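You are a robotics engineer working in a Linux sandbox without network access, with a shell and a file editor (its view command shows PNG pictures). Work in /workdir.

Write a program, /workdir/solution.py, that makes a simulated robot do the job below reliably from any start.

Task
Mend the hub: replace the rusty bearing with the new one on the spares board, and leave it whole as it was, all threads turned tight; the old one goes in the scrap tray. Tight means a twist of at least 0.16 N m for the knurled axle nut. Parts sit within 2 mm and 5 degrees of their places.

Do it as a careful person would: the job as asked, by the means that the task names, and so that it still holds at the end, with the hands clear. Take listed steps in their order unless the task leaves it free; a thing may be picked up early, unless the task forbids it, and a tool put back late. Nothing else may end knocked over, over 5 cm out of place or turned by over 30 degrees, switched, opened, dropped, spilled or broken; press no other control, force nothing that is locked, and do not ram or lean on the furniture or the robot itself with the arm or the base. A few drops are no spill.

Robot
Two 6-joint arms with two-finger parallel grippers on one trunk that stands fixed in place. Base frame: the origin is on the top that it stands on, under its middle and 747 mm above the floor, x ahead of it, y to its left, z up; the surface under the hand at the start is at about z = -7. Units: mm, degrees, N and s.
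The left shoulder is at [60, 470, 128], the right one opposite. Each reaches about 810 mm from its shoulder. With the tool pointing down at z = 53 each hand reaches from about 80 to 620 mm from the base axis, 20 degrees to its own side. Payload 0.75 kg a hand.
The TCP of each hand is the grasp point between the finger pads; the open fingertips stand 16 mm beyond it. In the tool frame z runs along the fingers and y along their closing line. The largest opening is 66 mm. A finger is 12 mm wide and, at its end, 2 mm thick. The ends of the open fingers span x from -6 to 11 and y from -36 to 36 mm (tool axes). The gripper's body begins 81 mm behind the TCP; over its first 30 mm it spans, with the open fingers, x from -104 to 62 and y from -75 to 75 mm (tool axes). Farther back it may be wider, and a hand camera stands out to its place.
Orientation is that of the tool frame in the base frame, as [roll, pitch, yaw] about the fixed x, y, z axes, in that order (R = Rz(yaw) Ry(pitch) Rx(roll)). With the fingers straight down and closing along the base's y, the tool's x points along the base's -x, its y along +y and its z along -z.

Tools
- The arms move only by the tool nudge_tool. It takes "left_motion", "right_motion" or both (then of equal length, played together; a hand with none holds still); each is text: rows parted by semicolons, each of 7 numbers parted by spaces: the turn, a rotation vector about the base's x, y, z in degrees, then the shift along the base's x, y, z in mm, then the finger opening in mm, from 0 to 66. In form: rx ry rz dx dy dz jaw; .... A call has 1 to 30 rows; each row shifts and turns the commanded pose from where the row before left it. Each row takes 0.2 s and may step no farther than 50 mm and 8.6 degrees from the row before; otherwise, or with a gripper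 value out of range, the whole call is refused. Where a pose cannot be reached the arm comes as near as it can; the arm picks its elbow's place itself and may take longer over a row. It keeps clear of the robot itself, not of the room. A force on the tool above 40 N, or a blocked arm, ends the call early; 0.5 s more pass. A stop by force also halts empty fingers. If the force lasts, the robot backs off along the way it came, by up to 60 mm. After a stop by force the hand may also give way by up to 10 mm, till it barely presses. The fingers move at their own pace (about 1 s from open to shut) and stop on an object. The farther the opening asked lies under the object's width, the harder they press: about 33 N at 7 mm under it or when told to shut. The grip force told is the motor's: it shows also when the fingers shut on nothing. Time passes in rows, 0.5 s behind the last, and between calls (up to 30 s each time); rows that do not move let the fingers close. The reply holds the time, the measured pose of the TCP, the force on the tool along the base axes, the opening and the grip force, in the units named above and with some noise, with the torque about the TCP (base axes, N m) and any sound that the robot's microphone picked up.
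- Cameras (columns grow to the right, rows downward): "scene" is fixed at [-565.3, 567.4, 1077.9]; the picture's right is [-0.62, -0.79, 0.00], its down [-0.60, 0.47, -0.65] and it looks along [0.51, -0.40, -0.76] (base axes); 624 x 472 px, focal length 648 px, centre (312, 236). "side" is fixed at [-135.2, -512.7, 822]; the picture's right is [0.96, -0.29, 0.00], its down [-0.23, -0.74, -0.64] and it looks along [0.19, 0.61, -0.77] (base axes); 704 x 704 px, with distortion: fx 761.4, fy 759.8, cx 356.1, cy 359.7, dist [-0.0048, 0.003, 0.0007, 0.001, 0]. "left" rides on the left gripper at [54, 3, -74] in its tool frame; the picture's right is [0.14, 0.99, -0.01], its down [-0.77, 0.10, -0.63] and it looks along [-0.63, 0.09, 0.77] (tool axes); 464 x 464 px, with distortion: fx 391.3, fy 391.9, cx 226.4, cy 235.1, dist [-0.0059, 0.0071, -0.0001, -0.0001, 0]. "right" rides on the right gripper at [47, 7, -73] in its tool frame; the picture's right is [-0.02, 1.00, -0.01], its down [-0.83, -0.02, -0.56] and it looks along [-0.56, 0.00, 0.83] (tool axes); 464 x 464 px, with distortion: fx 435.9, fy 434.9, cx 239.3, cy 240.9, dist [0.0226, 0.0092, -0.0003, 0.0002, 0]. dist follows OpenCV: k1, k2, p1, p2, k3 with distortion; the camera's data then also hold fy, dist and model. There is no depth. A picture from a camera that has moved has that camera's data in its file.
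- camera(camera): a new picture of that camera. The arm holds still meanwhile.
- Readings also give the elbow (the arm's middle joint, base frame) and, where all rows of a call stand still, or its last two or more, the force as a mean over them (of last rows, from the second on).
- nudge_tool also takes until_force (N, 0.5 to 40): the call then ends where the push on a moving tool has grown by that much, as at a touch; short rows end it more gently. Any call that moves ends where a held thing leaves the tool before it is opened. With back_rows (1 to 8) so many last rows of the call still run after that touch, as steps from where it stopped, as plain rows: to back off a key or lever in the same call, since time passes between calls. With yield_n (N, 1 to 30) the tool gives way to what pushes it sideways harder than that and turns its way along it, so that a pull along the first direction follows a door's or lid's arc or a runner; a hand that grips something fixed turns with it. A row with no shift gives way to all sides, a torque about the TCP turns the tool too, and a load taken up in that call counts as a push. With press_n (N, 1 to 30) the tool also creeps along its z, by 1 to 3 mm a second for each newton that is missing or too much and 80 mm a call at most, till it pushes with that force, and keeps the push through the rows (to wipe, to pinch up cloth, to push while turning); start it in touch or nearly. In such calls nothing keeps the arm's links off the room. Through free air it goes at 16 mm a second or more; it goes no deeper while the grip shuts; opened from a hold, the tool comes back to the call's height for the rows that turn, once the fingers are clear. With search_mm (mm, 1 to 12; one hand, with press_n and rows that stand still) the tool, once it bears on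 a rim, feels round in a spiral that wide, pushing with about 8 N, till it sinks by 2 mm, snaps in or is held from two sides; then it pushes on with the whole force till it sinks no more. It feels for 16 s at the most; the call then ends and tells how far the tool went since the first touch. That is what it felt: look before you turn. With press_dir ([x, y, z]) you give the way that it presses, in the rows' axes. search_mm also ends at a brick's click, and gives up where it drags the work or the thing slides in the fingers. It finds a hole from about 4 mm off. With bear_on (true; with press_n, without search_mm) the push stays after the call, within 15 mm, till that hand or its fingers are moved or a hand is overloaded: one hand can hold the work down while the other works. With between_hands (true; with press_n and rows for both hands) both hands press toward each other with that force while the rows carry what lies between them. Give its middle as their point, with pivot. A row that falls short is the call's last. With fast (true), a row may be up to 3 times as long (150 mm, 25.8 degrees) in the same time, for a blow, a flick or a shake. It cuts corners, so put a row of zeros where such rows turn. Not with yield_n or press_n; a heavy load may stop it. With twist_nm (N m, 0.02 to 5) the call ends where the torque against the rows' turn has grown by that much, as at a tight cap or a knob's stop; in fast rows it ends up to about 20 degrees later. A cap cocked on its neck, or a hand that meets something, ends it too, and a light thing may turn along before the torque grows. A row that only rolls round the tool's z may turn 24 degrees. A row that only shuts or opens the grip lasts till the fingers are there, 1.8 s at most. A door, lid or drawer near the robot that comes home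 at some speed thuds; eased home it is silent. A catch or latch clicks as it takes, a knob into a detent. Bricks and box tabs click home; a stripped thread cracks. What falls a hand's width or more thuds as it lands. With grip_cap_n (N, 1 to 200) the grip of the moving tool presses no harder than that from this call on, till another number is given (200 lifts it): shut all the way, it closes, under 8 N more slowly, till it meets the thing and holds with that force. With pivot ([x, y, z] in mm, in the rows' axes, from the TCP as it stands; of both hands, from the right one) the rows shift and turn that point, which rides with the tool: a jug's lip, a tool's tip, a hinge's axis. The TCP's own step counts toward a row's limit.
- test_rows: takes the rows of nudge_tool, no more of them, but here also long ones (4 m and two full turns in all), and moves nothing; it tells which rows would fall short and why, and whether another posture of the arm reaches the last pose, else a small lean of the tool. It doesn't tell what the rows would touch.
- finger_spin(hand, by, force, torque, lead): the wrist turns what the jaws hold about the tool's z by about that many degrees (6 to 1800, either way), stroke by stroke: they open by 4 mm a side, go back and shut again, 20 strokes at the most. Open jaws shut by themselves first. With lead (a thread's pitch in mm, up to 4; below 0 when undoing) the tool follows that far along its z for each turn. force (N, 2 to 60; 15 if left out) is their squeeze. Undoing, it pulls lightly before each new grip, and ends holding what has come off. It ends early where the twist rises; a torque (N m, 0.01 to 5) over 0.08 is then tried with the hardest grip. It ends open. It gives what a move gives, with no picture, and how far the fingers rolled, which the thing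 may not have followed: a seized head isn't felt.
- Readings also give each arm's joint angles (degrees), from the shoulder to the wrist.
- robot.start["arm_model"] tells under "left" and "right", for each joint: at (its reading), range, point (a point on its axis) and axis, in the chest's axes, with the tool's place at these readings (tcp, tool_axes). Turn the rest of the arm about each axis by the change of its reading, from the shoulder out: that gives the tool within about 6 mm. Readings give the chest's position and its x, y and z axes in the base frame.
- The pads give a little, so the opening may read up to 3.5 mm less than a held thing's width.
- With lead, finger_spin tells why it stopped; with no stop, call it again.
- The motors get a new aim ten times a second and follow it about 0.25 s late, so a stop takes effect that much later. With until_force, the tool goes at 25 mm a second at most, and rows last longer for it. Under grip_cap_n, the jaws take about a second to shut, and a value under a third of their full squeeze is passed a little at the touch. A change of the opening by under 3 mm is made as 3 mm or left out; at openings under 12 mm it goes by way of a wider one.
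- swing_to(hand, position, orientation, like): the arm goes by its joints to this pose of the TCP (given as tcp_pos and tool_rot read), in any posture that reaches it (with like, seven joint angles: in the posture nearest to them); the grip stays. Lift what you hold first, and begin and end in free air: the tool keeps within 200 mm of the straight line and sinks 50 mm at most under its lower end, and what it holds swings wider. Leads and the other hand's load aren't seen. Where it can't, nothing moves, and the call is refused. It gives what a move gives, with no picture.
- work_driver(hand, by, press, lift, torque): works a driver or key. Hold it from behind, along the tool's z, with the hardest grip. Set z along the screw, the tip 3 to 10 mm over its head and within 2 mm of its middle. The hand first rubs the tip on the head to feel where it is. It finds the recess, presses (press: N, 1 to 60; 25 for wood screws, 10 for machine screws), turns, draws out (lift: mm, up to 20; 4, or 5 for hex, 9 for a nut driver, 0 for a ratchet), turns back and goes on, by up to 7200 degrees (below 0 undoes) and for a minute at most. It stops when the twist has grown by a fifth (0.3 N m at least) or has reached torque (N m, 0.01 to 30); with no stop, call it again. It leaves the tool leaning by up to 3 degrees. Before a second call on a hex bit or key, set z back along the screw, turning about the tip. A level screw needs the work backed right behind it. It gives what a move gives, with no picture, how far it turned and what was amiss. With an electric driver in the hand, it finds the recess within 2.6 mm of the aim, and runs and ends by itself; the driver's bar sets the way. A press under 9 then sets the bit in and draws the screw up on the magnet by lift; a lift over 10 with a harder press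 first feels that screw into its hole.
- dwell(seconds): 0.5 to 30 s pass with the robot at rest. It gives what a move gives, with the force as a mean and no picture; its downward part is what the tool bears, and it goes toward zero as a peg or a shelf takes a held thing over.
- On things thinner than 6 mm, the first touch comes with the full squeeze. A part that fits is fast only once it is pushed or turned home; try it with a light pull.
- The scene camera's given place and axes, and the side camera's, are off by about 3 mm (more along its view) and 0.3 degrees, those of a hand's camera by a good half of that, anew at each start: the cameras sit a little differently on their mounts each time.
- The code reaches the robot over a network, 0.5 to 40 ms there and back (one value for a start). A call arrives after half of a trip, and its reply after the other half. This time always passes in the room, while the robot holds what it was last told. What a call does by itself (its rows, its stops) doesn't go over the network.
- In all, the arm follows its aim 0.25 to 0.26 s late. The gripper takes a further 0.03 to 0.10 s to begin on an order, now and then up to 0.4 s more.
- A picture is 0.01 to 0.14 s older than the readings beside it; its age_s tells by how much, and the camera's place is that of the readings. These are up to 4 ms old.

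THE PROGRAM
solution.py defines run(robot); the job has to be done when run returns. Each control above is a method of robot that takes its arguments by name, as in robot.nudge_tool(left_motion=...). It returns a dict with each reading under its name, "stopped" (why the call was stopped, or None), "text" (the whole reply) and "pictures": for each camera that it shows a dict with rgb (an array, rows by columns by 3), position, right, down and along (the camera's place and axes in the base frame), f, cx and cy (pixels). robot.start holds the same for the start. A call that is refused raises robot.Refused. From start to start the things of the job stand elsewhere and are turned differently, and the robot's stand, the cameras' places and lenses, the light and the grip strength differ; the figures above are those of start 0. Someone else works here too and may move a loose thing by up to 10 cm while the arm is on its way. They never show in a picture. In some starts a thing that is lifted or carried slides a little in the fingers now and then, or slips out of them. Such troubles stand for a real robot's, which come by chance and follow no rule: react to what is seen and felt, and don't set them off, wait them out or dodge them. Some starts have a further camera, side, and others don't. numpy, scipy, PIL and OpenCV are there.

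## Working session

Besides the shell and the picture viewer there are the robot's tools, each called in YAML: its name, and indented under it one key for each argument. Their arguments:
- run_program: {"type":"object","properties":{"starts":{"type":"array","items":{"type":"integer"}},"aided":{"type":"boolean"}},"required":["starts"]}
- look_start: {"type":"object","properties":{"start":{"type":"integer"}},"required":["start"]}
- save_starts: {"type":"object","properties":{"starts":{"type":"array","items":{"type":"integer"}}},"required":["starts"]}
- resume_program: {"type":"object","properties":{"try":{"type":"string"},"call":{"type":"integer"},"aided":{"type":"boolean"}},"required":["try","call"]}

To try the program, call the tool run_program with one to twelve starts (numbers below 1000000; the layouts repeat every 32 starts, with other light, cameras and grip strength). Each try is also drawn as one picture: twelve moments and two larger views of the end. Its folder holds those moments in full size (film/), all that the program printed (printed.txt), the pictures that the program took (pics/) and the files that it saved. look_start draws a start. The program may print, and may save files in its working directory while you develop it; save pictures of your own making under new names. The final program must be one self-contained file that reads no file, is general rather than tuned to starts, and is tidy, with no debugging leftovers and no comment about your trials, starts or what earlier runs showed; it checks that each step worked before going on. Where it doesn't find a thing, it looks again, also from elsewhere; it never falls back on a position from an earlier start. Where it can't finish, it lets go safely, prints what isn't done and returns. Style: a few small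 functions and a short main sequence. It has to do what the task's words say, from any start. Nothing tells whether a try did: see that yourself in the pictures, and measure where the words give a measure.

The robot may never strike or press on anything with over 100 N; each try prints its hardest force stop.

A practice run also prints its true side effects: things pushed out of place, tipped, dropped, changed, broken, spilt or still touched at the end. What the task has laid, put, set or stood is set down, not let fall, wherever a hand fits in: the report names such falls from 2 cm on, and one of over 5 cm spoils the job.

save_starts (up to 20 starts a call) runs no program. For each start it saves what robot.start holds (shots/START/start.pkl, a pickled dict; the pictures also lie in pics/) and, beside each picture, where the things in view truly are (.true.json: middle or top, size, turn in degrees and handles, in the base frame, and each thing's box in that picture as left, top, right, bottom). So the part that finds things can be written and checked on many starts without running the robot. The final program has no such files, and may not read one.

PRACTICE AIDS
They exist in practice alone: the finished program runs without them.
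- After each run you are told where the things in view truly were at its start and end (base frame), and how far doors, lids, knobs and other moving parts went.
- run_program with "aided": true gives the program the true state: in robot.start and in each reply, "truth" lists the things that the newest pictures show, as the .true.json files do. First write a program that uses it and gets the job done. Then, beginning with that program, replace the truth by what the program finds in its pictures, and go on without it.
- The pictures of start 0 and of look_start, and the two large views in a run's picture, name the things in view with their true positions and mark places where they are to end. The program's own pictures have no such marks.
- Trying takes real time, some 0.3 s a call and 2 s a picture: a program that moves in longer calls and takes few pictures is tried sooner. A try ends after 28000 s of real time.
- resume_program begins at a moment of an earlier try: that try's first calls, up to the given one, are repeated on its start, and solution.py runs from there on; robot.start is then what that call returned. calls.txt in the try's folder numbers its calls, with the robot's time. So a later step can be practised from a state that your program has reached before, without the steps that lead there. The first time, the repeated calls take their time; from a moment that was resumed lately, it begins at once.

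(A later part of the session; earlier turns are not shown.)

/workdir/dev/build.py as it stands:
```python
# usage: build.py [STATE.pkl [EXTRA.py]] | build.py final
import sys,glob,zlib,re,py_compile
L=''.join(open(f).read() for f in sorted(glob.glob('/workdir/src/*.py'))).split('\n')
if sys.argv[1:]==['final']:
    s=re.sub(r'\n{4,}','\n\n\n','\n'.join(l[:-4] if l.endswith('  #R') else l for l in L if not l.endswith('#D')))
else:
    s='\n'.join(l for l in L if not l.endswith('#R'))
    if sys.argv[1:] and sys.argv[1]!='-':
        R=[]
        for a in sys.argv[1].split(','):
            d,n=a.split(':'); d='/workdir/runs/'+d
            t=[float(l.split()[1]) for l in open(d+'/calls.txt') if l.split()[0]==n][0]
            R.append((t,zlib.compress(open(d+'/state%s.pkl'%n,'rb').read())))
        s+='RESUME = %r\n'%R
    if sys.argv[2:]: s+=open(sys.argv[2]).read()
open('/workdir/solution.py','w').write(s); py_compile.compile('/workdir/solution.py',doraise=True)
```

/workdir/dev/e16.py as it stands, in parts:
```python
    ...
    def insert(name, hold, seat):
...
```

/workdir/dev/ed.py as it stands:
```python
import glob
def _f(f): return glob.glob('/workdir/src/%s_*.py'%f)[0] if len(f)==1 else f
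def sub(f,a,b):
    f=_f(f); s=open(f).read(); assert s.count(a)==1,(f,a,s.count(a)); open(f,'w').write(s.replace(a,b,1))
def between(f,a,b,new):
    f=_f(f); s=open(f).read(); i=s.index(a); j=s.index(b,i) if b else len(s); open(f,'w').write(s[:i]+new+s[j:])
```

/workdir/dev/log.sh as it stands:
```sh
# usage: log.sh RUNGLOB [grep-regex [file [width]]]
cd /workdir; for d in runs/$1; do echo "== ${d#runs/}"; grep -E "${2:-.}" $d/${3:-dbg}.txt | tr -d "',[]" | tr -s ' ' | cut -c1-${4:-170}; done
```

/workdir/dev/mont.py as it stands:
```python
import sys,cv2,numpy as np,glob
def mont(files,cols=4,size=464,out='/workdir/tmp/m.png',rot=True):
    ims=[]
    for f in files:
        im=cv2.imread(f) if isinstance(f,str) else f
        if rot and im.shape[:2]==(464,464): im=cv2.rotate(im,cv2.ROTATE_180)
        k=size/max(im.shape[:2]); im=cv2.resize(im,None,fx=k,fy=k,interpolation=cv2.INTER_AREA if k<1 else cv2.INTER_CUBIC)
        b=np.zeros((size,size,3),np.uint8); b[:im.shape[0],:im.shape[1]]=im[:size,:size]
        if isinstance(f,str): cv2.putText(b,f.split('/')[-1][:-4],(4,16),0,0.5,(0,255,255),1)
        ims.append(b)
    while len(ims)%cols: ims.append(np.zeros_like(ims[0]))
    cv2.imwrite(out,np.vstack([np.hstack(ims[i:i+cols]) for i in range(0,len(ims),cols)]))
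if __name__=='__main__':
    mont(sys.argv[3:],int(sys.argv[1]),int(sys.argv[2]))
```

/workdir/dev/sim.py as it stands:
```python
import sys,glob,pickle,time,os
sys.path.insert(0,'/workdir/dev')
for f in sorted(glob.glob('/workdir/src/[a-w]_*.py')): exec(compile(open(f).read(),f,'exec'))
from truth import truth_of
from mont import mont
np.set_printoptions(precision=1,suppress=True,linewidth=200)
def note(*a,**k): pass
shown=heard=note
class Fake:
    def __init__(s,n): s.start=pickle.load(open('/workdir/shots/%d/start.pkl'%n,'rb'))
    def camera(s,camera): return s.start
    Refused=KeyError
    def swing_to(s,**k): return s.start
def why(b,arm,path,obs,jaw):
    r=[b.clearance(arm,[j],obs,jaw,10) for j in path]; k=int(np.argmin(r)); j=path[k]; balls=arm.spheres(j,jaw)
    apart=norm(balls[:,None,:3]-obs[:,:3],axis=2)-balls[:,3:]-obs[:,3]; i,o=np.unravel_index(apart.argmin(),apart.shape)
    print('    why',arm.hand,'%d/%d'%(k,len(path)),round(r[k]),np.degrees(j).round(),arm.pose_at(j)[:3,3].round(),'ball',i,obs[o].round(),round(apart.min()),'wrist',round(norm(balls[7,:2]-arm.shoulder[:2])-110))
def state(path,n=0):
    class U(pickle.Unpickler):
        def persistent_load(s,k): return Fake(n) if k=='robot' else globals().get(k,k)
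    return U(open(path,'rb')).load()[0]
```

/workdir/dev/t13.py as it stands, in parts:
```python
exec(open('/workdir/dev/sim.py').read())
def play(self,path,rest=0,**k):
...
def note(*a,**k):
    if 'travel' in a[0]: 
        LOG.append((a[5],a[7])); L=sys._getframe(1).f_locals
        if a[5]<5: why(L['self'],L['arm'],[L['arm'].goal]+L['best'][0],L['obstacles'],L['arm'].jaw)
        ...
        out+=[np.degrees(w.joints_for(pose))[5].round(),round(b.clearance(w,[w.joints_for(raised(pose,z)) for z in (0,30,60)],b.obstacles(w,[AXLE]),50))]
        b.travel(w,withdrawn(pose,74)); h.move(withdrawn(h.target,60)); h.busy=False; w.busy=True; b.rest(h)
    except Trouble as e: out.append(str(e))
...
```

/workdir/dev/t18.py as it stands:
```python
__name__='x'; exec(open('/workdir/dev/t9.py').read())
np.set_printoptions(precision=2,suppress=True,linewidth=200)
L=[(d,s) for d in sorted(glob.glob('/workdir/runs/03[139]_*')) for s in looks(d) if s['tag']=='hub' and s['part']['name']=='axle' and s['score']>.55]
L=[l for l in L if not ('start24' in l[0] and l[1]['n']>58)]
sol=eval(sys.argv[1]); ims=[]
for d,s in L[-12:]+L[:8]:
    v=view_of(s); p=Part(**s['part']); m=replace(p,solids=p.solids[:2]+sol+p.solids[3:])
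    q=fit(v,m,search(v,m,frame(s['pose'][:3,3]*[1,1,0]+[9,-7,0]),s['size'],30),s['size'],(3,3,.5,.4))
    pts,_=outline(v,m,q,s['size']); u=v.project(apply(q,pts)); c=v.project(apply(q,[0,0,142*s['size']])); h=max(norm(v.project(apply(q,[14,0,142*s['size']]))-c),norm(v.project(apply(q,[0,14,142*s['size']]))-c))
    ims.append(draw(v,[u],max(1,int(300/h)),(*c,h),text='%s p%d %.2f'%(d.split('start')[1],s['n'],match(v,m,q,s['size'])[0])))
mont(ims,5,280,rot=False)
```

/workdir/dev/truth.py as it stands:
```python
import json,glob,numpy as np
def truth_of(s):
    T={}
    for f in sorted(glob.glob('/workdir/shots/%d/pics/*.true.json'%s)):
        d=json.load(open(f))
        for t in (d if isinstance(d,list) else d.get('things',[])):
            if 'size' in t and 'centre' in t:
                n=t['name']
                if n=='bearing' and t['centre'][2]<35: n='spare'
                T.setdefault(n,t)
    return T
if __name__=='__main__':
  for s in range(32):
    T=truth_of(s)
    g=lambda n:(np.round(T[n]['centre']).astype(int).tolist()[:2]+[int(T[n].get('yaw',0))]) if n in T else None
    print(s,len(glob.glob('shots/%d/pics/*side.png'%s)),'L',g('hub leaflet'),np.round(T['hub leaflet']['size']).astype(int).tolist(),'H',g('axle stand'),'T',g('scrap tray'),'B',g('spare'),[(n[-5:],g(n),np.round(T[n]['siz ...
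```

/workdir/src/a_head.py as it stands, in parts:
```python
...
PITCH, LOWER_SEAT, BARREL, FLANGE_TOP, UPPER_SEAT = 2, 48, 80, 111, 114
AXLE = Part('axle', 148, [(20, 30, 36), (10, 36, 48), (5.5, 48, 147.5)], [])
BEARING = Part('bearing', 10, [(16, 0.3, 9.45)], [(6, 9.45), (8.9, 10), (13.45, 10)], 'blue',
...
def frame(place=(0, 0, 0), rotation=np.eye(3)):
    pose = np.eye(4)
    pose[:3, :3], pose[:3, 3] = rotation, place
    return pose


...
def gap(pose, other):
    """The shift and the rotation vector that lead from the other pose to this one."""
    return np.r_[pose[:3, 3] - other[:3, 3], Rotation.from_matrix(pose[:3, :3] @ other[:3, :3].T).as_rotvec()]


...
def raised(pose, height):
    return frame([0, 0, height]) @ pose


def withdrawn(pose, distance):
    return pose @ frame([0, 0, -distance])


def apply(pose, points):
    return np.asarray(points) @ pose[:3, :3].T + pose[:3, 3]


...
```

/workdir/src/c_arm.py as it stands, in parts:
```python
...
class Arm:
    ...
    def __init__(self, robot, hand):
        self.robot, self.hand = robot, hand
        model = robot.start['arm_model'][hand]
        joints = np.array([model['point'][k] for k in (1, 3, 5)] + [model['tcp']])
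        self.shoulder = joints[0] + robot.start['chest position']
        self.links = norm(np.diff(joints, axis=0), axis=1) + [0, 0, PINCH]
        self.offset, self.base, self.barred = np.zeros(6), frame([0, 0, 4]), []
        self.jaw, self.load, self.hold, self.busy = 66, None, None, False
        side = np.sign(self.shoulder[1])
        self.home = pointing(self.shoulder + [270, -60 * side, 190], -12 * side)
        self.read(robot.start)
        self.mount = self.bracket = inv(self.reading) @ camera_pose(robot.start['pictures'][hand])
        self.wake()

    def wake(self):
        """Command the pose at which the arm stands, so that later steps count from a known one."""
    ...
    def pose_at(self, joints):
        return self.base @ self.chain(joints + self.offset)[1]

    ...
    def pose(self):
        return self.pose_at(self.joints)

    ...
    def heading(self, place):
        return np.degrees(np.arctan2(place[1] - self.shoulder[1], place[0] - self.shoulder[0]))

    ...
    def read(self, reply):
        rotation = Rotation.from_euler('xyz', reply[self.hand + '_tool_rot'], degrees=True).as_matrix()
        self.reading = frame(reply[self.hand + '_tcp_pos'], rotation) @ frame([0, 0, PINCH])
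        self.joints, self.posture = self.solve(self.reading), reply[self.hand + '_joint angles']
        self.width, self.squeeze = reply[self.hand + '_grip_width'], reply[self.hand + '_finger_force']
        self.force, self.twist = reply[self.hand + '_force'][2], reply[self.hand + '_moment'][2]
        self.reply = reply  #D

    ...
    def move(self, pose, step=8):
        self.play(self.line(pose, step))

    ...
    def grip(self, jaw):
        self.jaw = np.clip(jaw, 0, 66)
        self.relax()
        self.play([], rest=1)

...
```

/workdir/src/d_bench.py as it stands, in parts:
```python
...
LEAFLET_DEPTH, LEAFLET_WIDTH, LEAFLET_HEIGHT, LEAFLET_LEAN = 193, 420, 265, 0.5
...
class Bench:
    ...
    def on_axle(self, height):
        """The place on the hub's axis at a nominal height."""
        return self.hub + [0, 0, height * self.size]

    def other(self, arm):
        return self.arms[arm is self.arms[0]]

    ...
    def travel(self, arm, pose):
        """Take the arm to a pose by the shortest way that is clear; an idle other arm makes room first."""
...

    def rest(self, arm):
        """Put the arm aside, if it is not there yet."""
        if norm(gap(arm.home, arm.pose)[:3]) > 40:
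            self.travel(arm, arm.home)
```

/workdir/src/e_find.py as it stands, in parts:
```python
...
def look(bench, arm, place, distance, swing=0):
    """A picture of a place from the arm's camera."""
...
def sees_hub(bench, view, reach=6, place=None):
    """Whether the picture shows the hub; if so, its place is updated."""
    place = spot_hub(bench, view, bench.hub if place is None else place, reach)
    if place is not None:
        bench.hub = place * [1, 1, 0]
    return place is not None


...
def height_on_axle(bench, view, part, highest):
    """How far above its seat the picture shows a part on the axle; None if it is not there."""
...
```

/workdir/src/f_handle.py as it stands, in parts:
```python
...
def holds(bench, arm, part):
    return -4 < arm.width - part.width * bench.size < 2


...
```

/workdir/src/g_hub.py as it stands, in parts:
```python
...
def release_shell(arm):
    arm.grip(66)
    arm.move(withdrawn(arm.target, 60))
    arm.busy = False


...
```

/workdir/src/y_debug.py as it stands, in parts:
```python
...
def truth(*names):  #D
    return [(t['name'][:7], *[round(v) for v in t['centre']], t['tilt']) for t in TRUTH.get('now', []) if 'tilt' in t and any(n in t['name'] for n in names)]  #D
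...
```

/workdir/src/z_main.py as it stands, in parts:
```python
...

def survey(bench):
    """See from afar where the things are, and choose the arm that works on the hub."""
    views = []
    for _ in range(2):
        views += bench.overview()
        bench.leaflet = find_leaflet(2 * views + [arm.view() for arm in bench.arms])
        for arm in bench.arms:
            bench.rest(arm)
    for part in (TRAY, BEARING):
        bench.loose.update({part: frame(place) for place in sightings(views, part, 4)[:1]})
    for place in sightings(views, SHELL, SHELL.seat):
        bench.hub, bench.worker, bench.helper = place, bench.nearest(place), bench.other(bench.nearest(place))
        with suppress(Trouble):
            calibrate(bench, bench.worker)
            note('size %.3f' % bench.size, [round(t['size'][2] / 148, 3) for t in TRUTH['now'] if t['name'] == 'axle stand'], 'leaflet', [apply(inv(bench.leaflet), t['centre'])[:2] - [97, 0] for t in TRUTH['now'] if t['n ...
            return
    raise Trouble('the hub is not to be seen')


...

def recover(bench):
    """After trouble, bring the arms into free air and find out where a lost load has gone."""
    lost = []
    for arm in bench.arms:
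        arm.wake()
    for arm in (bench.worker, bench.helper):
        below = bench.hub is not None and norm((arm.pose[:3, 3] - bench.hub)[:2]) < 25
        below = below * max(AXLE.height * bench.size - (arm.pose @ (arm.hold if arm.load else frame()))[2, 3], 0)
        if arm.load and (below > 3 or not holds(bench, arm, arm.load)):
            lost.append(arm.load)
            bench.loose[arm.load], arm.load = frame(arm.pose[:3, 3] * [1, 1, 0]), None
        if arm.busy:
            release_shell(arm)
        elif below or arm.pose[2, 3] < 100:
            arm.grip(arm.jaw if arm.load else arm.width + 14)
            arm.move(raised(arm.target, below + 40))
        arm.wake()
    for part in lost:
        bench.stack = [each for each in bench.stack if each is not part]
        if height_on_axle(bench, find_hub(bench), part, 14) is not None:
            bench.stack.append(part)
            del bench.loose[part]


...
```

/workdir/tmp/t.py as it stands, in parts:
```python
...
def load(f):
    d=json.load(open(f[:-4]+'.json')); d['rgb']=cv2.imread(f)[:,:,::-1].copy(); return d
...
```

View /workdir/tmp/m.png

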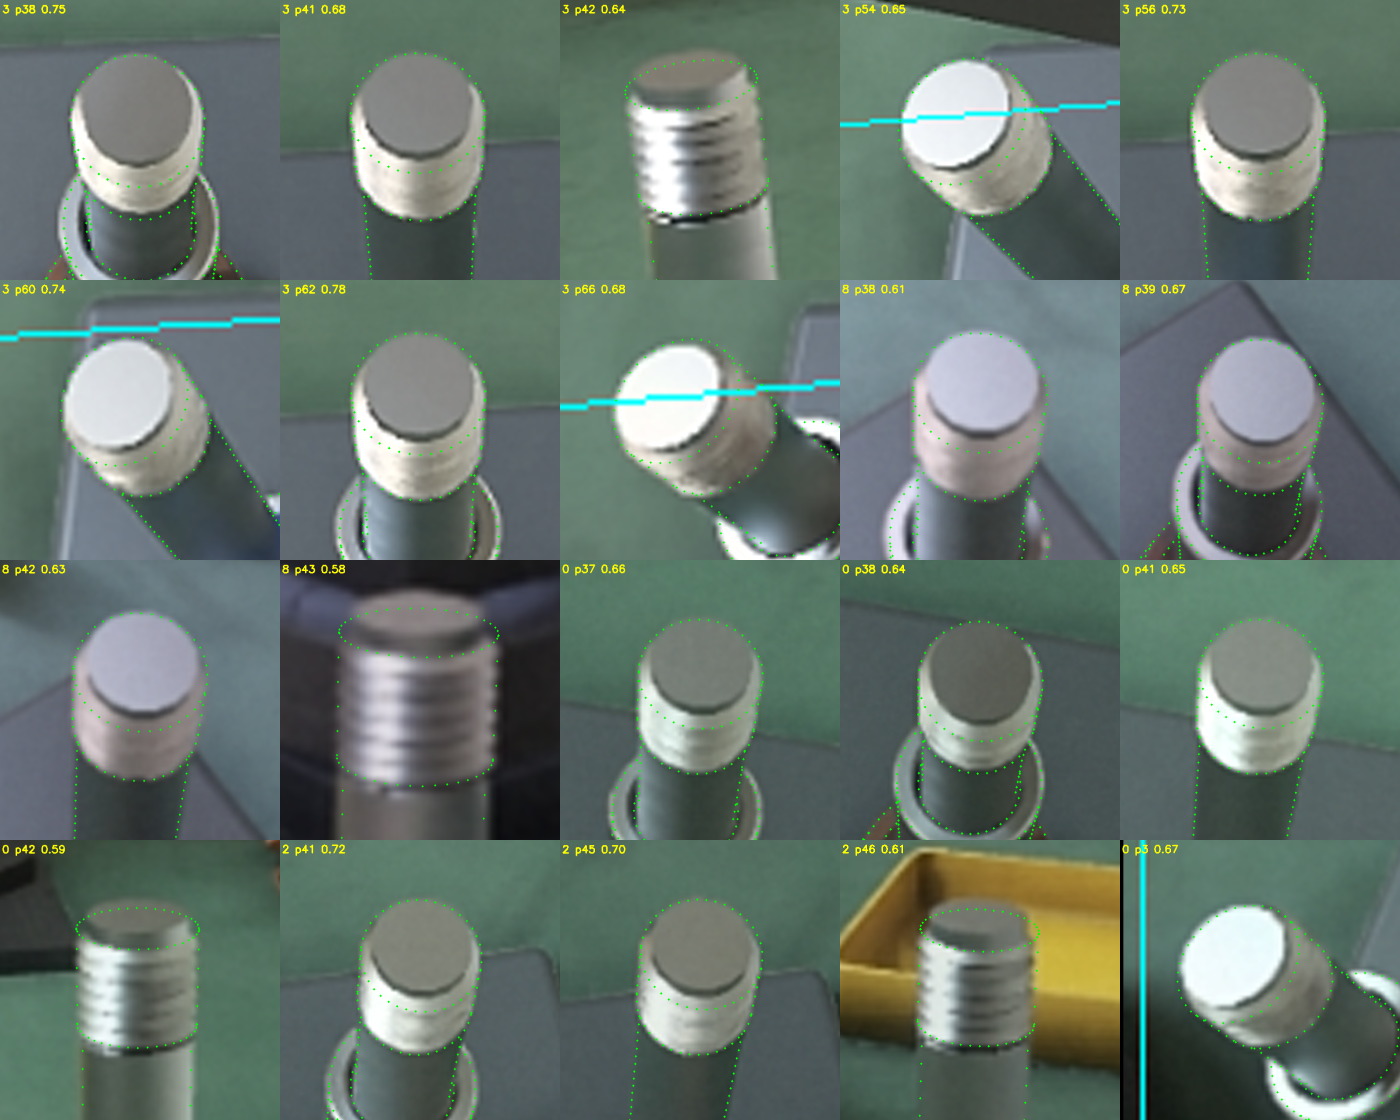

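```bash
cd /workdir && sed -i 's/L\[-12:\]+L\[:8\]/L[-19:]+L[7:8]/' dev/t18.py && python3 dev/t18.py '[(5.7,48,137),(5.8,137,146),(5.0,147.6,147.9)]'
```

```text
(no output)
```

View /workdir/tmp/m.png

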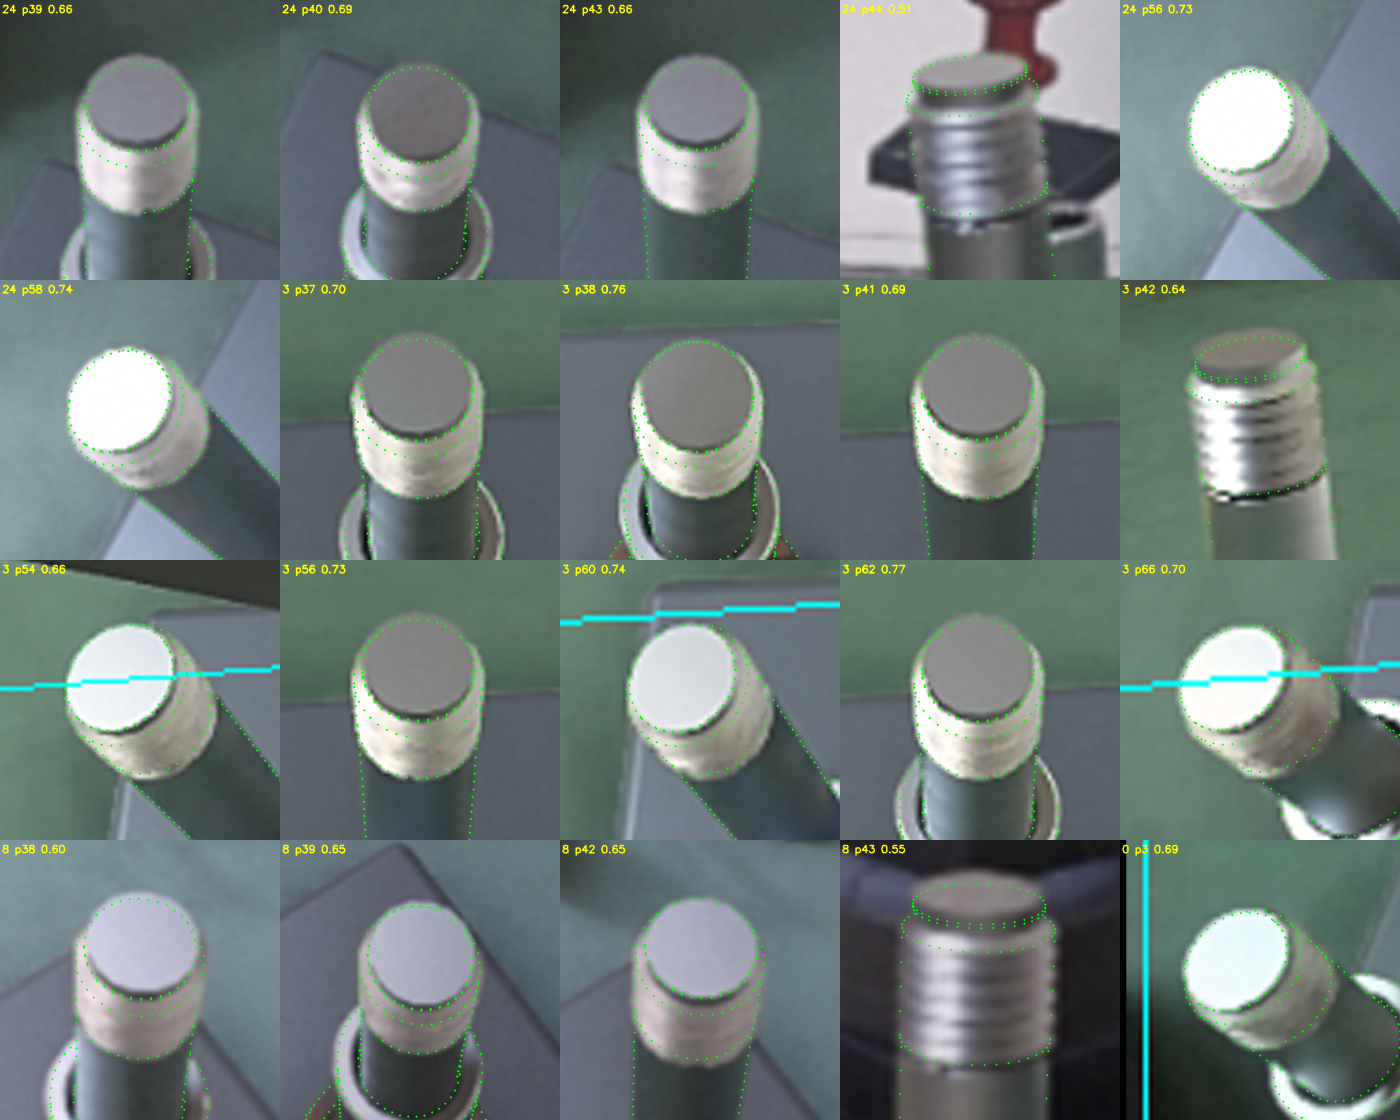

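```bash
cd /workdir && python3 dev/t18.py '[(5.75,48,136.8),(5.85,136.8,146),(5.0,147,148.2)]' && bash dev/log.sh '039_start4' '.' all 200 | sed -n '/STEP remove hub shell/,$p' | head -24; sed -n 262,272p runs/039_start4/calls.txt | cut -c1-150
```

```text
244/319 STEP remove hub shell (axle st 128 -162 73 0) (hub she 128 -162 86 0)
244/319 travel right 126.23 -178.17 203.45 77. -1. 95. -3. 88. -1. room 46 ends 46 3
246/320 see hub hub shell 129.78 -155.35 58.56 0.1 0.2 0.72 p34
246/320 travel right 129.91 -154.95 201.29 77. 4. 91. -3. 88. -1. room 41 ends 41 3
248/322 see hub hub shell 129.32 -155.68 58.52 0.1 0.6 0.6 p35
259/335 creep 1 35.7/6 24.3/6 16.8/6 10.2/5 6.7/6 4.5/5 3.7/7 1.8/6 0.7/2 0.1/4 aim 3.9 -0.29 0.31 trim 0.3 0.3 -0.3 0.1 -0.1 0.5
261/337 grasp hub shell 42.3 33.2 f 7.1 0.54 0.52 66.64
262/337 see hand hub shell 129.33 -155.4 58.33 0.2 0.5 0.87 scores 0.87 0.79 0.46 0.58 slid 1.15 -0.07 0.29 -0.06 0.62 0. free 1.18 -0.04 0.3 -0.09 0.64 0. p36
268/345 ! right stopped in row 2 (right hand): the held thing left the tool; the commanded pose is now the measured one 130.01 -154.36 152.93 1.0 0.7 0.6
268/345 TROUBLE the right arm was stopped on its way | remove:1346 take_off:1088 lift_clear:1014 creep:464 move:453 play:421
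275/354 travel right 126.04 -177.92 203.45 77. -1. 95. -3. 88. -1. room 46 ends 46 5
277/356 see hub axle 134.47 -123.82 -0.05 0.1 0.1 0.4 p37
277/356 travel right 171.36 -223.05 259.89 65. -6. 89. -3. 99. -53. room 28 ends 28 9
279/359 see hub axle 109.17 -120.43 -0.01 -0. 0.2 0.44 p38
279/359 travel right 107.43 -143.49 203.45 81. 5. 89. -3. 88. -1. room 28 ends 28 8
281/362 see hub axle 139.14 -143.61 -0.12 -0. -0.1 0.44 p39
281/362 travel right 330. -410. 318.1 12. -2. 74. -2. 110. -1. room 33 ends 33 19
284/366 travel right 148.78 -225.93 215.81 69. -8. 100. -3. 91. -26. room 15 ends 15 16
286/371 see hub axle 119.56 -108.29 -0.06 0.2 0.1 0.44 p42
286/371 travel right 117.92 -131.58 203.45 80. 7. 86. -3. 88. -1. room 15 ends 15 7
288/374 see hub axle 141.6 -137.93 0.09 0.4 0.3 0.15 p43
288/374 travel right 105.54 -186.44 215.81 80. -3. 95. -3. 90. -2. room 39 ends 39 5
290/376 see hub axle 142.71 -122.26 -0.12 -0.3 0.1 0.44 p44
290/376 travel right 138.06 -145.2 203.45 76. 6. 88. -3. 88. -1. room 39 ends 39 5
262 337.2 s camera
263 339.1 s nudge_tool
264 340.2 s nudge_tool
265 341.5 s nudge_tool
266 342.9 s nudge_tool
267 344.0 s nudge_tool
268 345.0 s nudge_tool
269 345.8 s swing_to
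270 346.5 s swing_to
271 347.8 s nudge_tool
272 348.7 s nudge_tool
```

View /workdir/tmp/m.png

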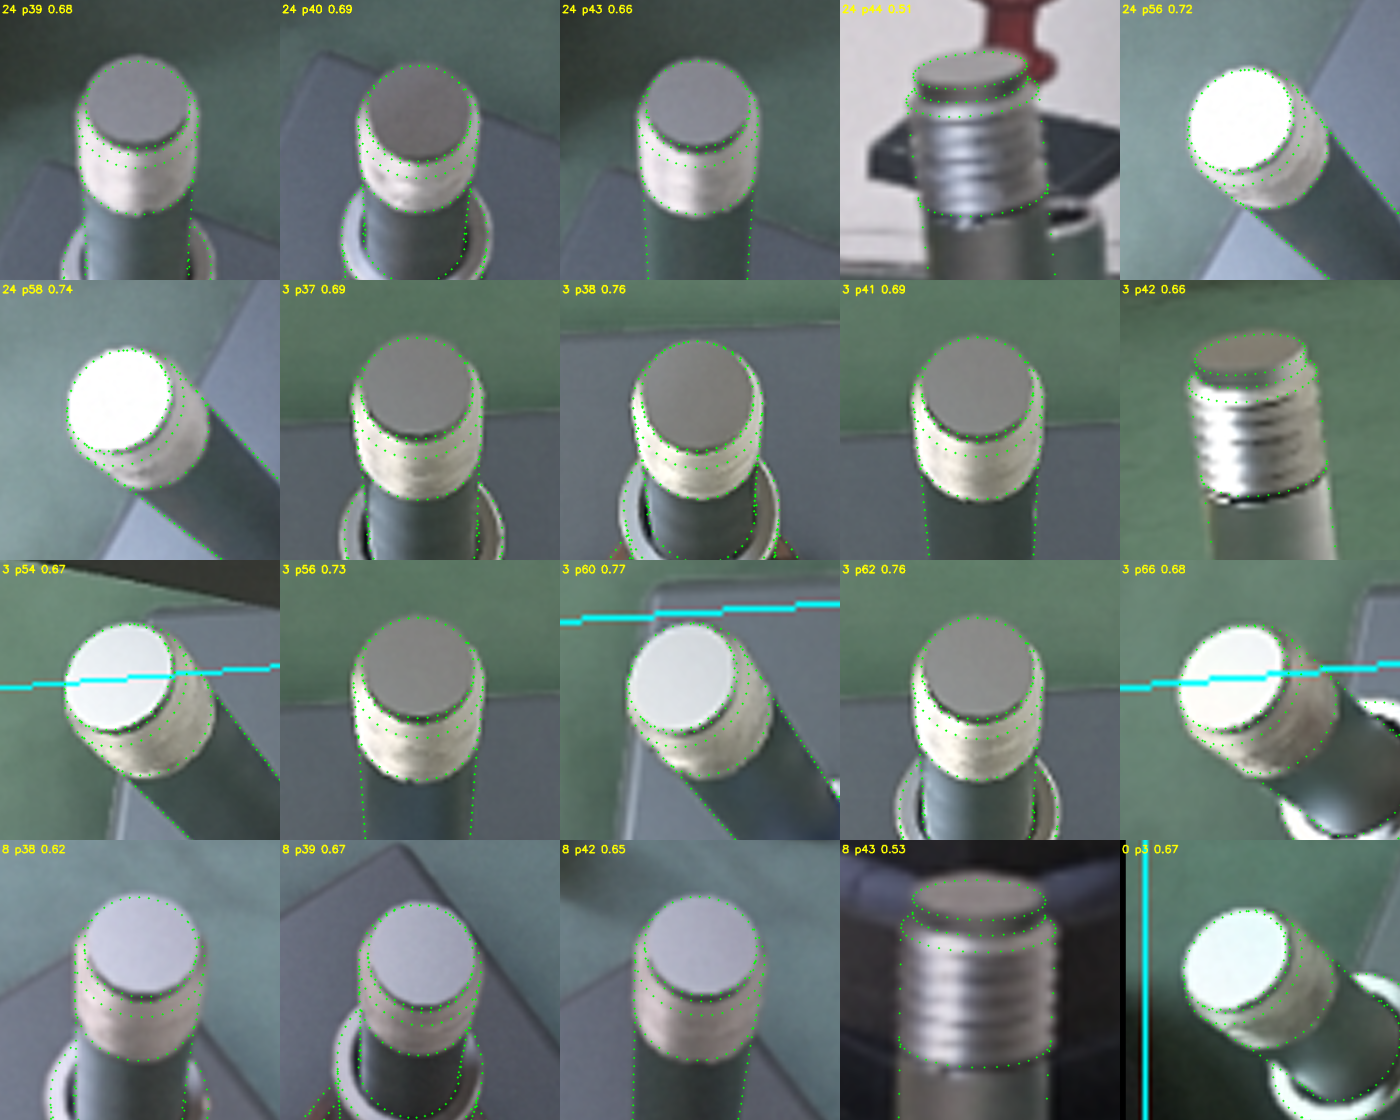

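```bash
cd /workdir && cat > tmp/e3.py <<'E'
import sys; sys.path.insert(0,'dev')
from ed import *
sub('a',"(10, 36, 48), (5.5, 48, 147.5)], [])","(10, 36, 48), (5.75, 48, 136.8), (5.85, 136.8, 146), (5, 147, 148.2)], [])")
sub('c',"self.offset, self.base, self.barred = np.zeros(6), frame([0, 0, 4]), []","self.offset, self.base, self.barred, self.veer = np.zeros(6), frame([0, 0, 4]), [], 0")
sub('c',"""        return np.degrees(np.arctan2(place[1] - self.shoulder[1], place[0] - self.shoulder[0]))""",
"""        \"\"\"The way the hand likes to face at a place.\"\"\"
        return np.degrees(np.arctan2(place[1] - self.shoulder[1], place[0] - self.shoulder[0])) + self.veer""")
between('z','def recover','def withdraw','''def trace_lost(bench, part, place):
    """Note whether a part that left the fingers at a place has come to lie on the axle or on the table."""
    bench.stack = [each for each in bench.stack if each is not part] + [part]
    if norm((place - bench.hub)[:2]) < 25:
        view = look(bench, bench.worker, bench.on_axle(AXLE.height), 50)
        if sees_hub(bench, view, 30) and height_on_axle(bench, view, part, 14) is not None:
            return
    bench.loose[bench.stack.pop()] = frame(place * [1, 1, 0])


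def recover(bench):
    """After trouble, bring the arms into free air; a part that is caught on the axle is left there."""
    lost = []
    for arm in bench.arms:
        arm.wake()
    for arm in (bench.worker, bench.helper):
        below = bench.hub is not None and norm((arm.pose[:3, 3] - bench.hub)[:2]) < 25
        below = below * max(AXLE.height * bench.size - (arm.pose @ (arm.hold if arm.load else frame()))[2, 3], 0)
        if arm.load and (below > arm.load.bore * bench.size + 3 or not holds(bench, arm, arm.load)):
            lost.append((arm.load, arm.pose[:3, 3]))
            arm.load = None
        if arm.busy:
            release_shell(arm)
        elif below or arm.pose[2, 3] < 100:
            arm.grip(arm.jaw if arm.load else arm.width + 14)
            arm.move(raised(arm.target, below + 40))
        arm.wake()
    for part, place in lost:
        trace_lost(bench, part, place)


def persist(bench, step, *details):
    """Do a step; after trouble, recover and try it again with the hands turned another way."""
    for veer in VEERS:
        bench.worker.veer = bench.helper.veer = veer
        note('STEP', step.__name__, *[getattr(d, 'name', '') for d in details], truth('stand', *[d.name[-5:] for d in details if hasattr(d, 'name')]))  #D
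        try:
            return step(bench, *details)
        except Trouble:
            note('TROUBLE', traceback.format_exc().split('Trouble: ')[-1].split('NoRoom: ')[-1].strip(), '|', ' '.join('%s:%d' % (f.name, f.lineno) for f in traceback.extract_tb(sys.exc_info()[2])[1:]))  #D
            if veer == VEERS[-1]:
                raise
        with suppress(Trouble):
            recover(bench)


''')
sub('z',"the job\n\ndef survey","the job\n\nVEERS = (0, 15, -15, 0, 30, -30)\n\n\ndef survey")
E
python3 tmp/e3.py && python3 dev/build.py && time python3 dev/t13.py 'range(32)'
```

```text
    why left 9/26 -7 [-60.  -8. 125.   0.  16.  -0.] [249. 140. 160.] ball 12 [176.  56. 323.  30.] 70 wrist 114
0 [124 -10] [ 200 -120] [ 124 -148] [  0 -39   0] 31 31 30.0 13 the left arm finds no clear way -7/34
1 [188  82] [ 76 156] [332 236] [  0 -31   0] 34 34 -15.0 12
2 [ 181 -166] [284 -80] [168 -28] [  0 -21   0] 27 25 -75.0 14
3 [148 -17] [   4 -168] [ -76 -152] [  0 -37   0] 41 41 15.0 14
4 [ 128 -162] [204 -52] [ -12 -168] [  0 -21   0] 34 22 -60.0 16
5 [147  40] [220 152] [-36 168] [  0 -35   0] 38 38 60.0 16
6 [178 -79] [  68 -156] [ 344 -124] [  0 -30   0] 43 43 15.0 16
    why right 9/25 -6 [ 59. -10. 125.   0.  18.   0.] [ 249. -150.  160.] ball 12 [169. -67. 322.  30.] 70 wrist 108
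7 [118   0] [168 124] [212 192] [  0 -40   0] 27 27 -30.0 14 the right arm finds no clear way 13/34 -6/34
8 [159 177] [172  44] [  8 168] [  0 -19   0] 41 41 -15.0 16
9 [167  61] [228 180] [ 48 144] [  0 -32   0] 41 41 -15.0 16
10 [208 -99] [  72 -160] [  -8 -172] [  0 -27   0] 41 41 0.0 14 8/34
11 [ 178 -152] [ 288 -228] [  40 -164] [  0 -23   0] 30 30 15.0 11
12 [ 205 -134] [172  -4] [260  -8] [  0 -24   0] 29 28 0.0 12
    why right 0/22 -21 [ 62.  51.   7.   0. 123.  62.] [287. -35. 269.] ball 0 [  60. -470.  130.   80.] 180 wrist 384
13 [132  46] [256  96] [ 24 168] [  0 -35   0] 27 27 60.0 15 -21/-21
14 [121 -66] [256 -68] [   0 -168] [ 49 -40 -30] 34 34 45.0 15
15 [158  18] [140 156] [320 112] [  0 -37   0] 41 41 -15.0 16
16 [ 156 -104] [  36 -164] [ -44 -176] [  0 -28   0] 30 30 15.0 16
17 [  69 -148] [ 200 -176] [ 260 -120] [-73  78 107] 33 33 -75.0 14
    why left 0/22 -4 [-62.  48.  13.   0. 120. -62.] [286.  41. 272.] ball 9 [ 291. -149.  385.   30.] 78 wrist 379
18 [142 -26] [ 212 -140] [  88 -152] [  0 -36   0] 39 39 -60.0 16 -4/-4
19 [ 150 -143] [268 -80] [ -12 -168] [  0 -24   0] 36 29 15.0 15
20 [166 -60] [ 216 -184] [  52 -140] [  0 -34   0] 33 33 15.0 15
21 [200 -38] [ 124 -148] [ 244 -168] [  0 -35   0] 31 31 -75.0 14
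22 [139 -29] [  52 -160] [ -28 -172] [  0 -37   0] 35 35 -60.0 15 10/34
23 [180  53] [248 168] [276 244] [  0 -33   0] 38 38 -15.0 14
24 [  68 -141] [164 -48] [ 204 -124] [-73  77 108] 36 36 -75.0 15
25 [171 -46] [ 216 -172] [ 140 -176] [  0 -35   0] 35 35 15.0 15
26 [236  90] [108 132] [300 260] [  0 -27   0] 43 43 0.0 16 11/11
27 [191   0] [212 132] [-24 168] [  0 -39   0] 32 32 -15.0 12
28 [144  60] [228 164] [280  80] [  0 -33   0] 28 28 60.0 16
29 [171 -84] [  60 -160] [ 188 -220] [  0 -31   0] 34 34 15.0 14
30 [104 110] [228  60] [-20 172] [-54 -35  37] 28 28 30.0 17
31 [ 169 -123] [300 -96] [  36 -164] [  0 -26   0] 34 34 15.0 14
real	1m1.460s
user	1m11.379s
sys	0m1.260s
```

```bash
cd /workdir && python3 - <<'E'
import re
s=open('dev/sim.py').read()
s=s.replace("'wrist',round(norm(balls[7,:2]-arm.shoulder[:2])-110))","'wrist',round(norm(balls[7,:2]-arm.shoulder[:2])-110),'wall',round(abs(arm.shoulder[1])+100-(abs(balls[:,1])+balls[:,3]).max()),arm.shoulder,arm.links,balls[0])")
open('dev/sim.py','w').write(s)
E
python3 dev/t13.py '[0,7]'; grep -n "trace_lost\|veer" src/*.py | wc -l
```

```text
    why left 9/26 -7 [-60.  -8. 125.   0.  16.  -0.] [249. 140. 160.] ball 12 [176.  56. 323.  30.] 70 wrist 114 wall 16 [ 59.9 470.  128. ] [305.9 300.  211.7] [ 37.5 509.1 430.5  45. ]
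0 [124 -10] [ 200 -120] [ 124 -148] [  0 -39   0] 31 31 30.0 13 the left arm finds no clear way -7/34
    why right 9/25 -6 [ 59. -10. 125.   0.  18.   0.] [ 249. -150.  160.] ball 12 [169. -67. 322.  30.] 70 wrist 108 wall 9 [  60.  -470.   128.1] [305.9 300.  211.7] [  32.8 -516.1  429.3   45. ]
7 [118   0] [168 124] [212 192] [  0 -40   0] 27 27 -30.0 14 the right arm finds no clear way 13/34 -6/34
7
```

```bash
cd /workdir && python3 - <<'E'
s=open('dev/sim.py').read()
i=s.index("    print('    why'"); j=s.index("def state")
s=s[:i]+'''    x,y,z=apply(inv(b.leaflet),balls[:,:3]).T
    lf=np.max([0.9*(LEAFLET_LEAN*z-x)-8,x-LEAFLET_DEPTH,abs(y)-LEAFLET_WIDTH/2-20,z-LEAFLET_HEIGHT-5],axis=0)-balls[:,3]
    print('    why',arm.hand,'%d/%d'%(k,len(path)),round(r[k]),np.degrees(j).round(),arm.pose_at(j)[:3,3].round(),'ball',i,obs[o].round(),round(apart.min()),'wrist',round(norm(balls[7,:2]-arm.shoulder[:2])-110),'wall',round(abs(arm.shoulder[1])+100-(abs(balls[:,1])+balls[:,3]).max()),'leaf',round(lf.min()),np.round(r).astype(int))
'''+s[j:]
open('dev/sim.py','w').write(s)
E
python3 dev/t13.py '[0,7]'
```

```text
    why left 9/26 -7 [-60.  -8. 125.   0.  16.  -0.] [249. 140. 160.] ball 12 [176.  56. 323.  30.] 70 wrist 114 wall 16 leaf -7 [34 35 43 41 44 41 36 22  7 -7 -4 10  9 10 11 14 17 21 26 31 36 41 46 50 42 42]
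0 [124 -10] [ 200 -120] [ 124 -148] [  0 -39   0] 31 31 30.0 13 the left arm finds no clear way -7/34
    why right 9/25 -6 [ 59. -10. 125.   0.  18.   0.] [ 249. -150.  160.] ball 12 [169. -67. 322.  30.] 70 wrist 108 wall 9 leaf -6 [34 35 43 40 41 37 27 19  6 -6  6  5  5  7 10 13 18 23 28 34 40 45 49 42 42]
7 [118   0] [168 124] [212 192] [  0 -40   0] 27 27 -30.0 14 the right arm finds no clear way 13/34 -6/34
```

```bash
cd /workdir && cat > tmp/e4.py <<'E'
import sys; sys.path.insert(0,'dev')
from ed import *
between('d','    def rest(self, arm):',None,'''    def rest(self, arm):
        """Put the arm aside, if it is not there yet; the other one goes first if it is in the way."""
        if norm(gap(arm.home, arm.pose)[:3]) > 40:
            with suppress(NoRoom):
                return self.travel(arm, arm.home)
            for each in (self.other(arm), arm):
                if not each.busy:
                    self.travel(each, each.home)


''')
sub('dev/t13.py',"h.busy=False; w.busy=True;","h.busy=False;")
E
python3 tmp/e4.py && python3 dev/t13.py '[0,7]' | cut -c1-150 && python3 dev/build.py
```

```text
    why left 9/26 -7 [-60.  -8. 125.   0.  16.  -0.] [249. 140. 160.] ball 12 [176.  56. 323.  30.] 70 wrist 114 wall 16 leaf -7 [34 35 43 41 44 41 36
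0 [124 -10] [ 200 -120] [ 124 -148] [  0 -39   0] 31 31 30.0 13 -7/34
    why right 9/25 -6 [ 59. -10. 125.   0.  18.   0.] [ 249. -150.  160.] ball 12 [169. -67. 322.  30.] 70 wrist 108 wall 9 leaf -6 [34 35 43 40 41 37
7 [118   0] [168 124] [212 192] [  0 -40   0] 27 27 -30.0 14 13/34 -6/34 13/34
```

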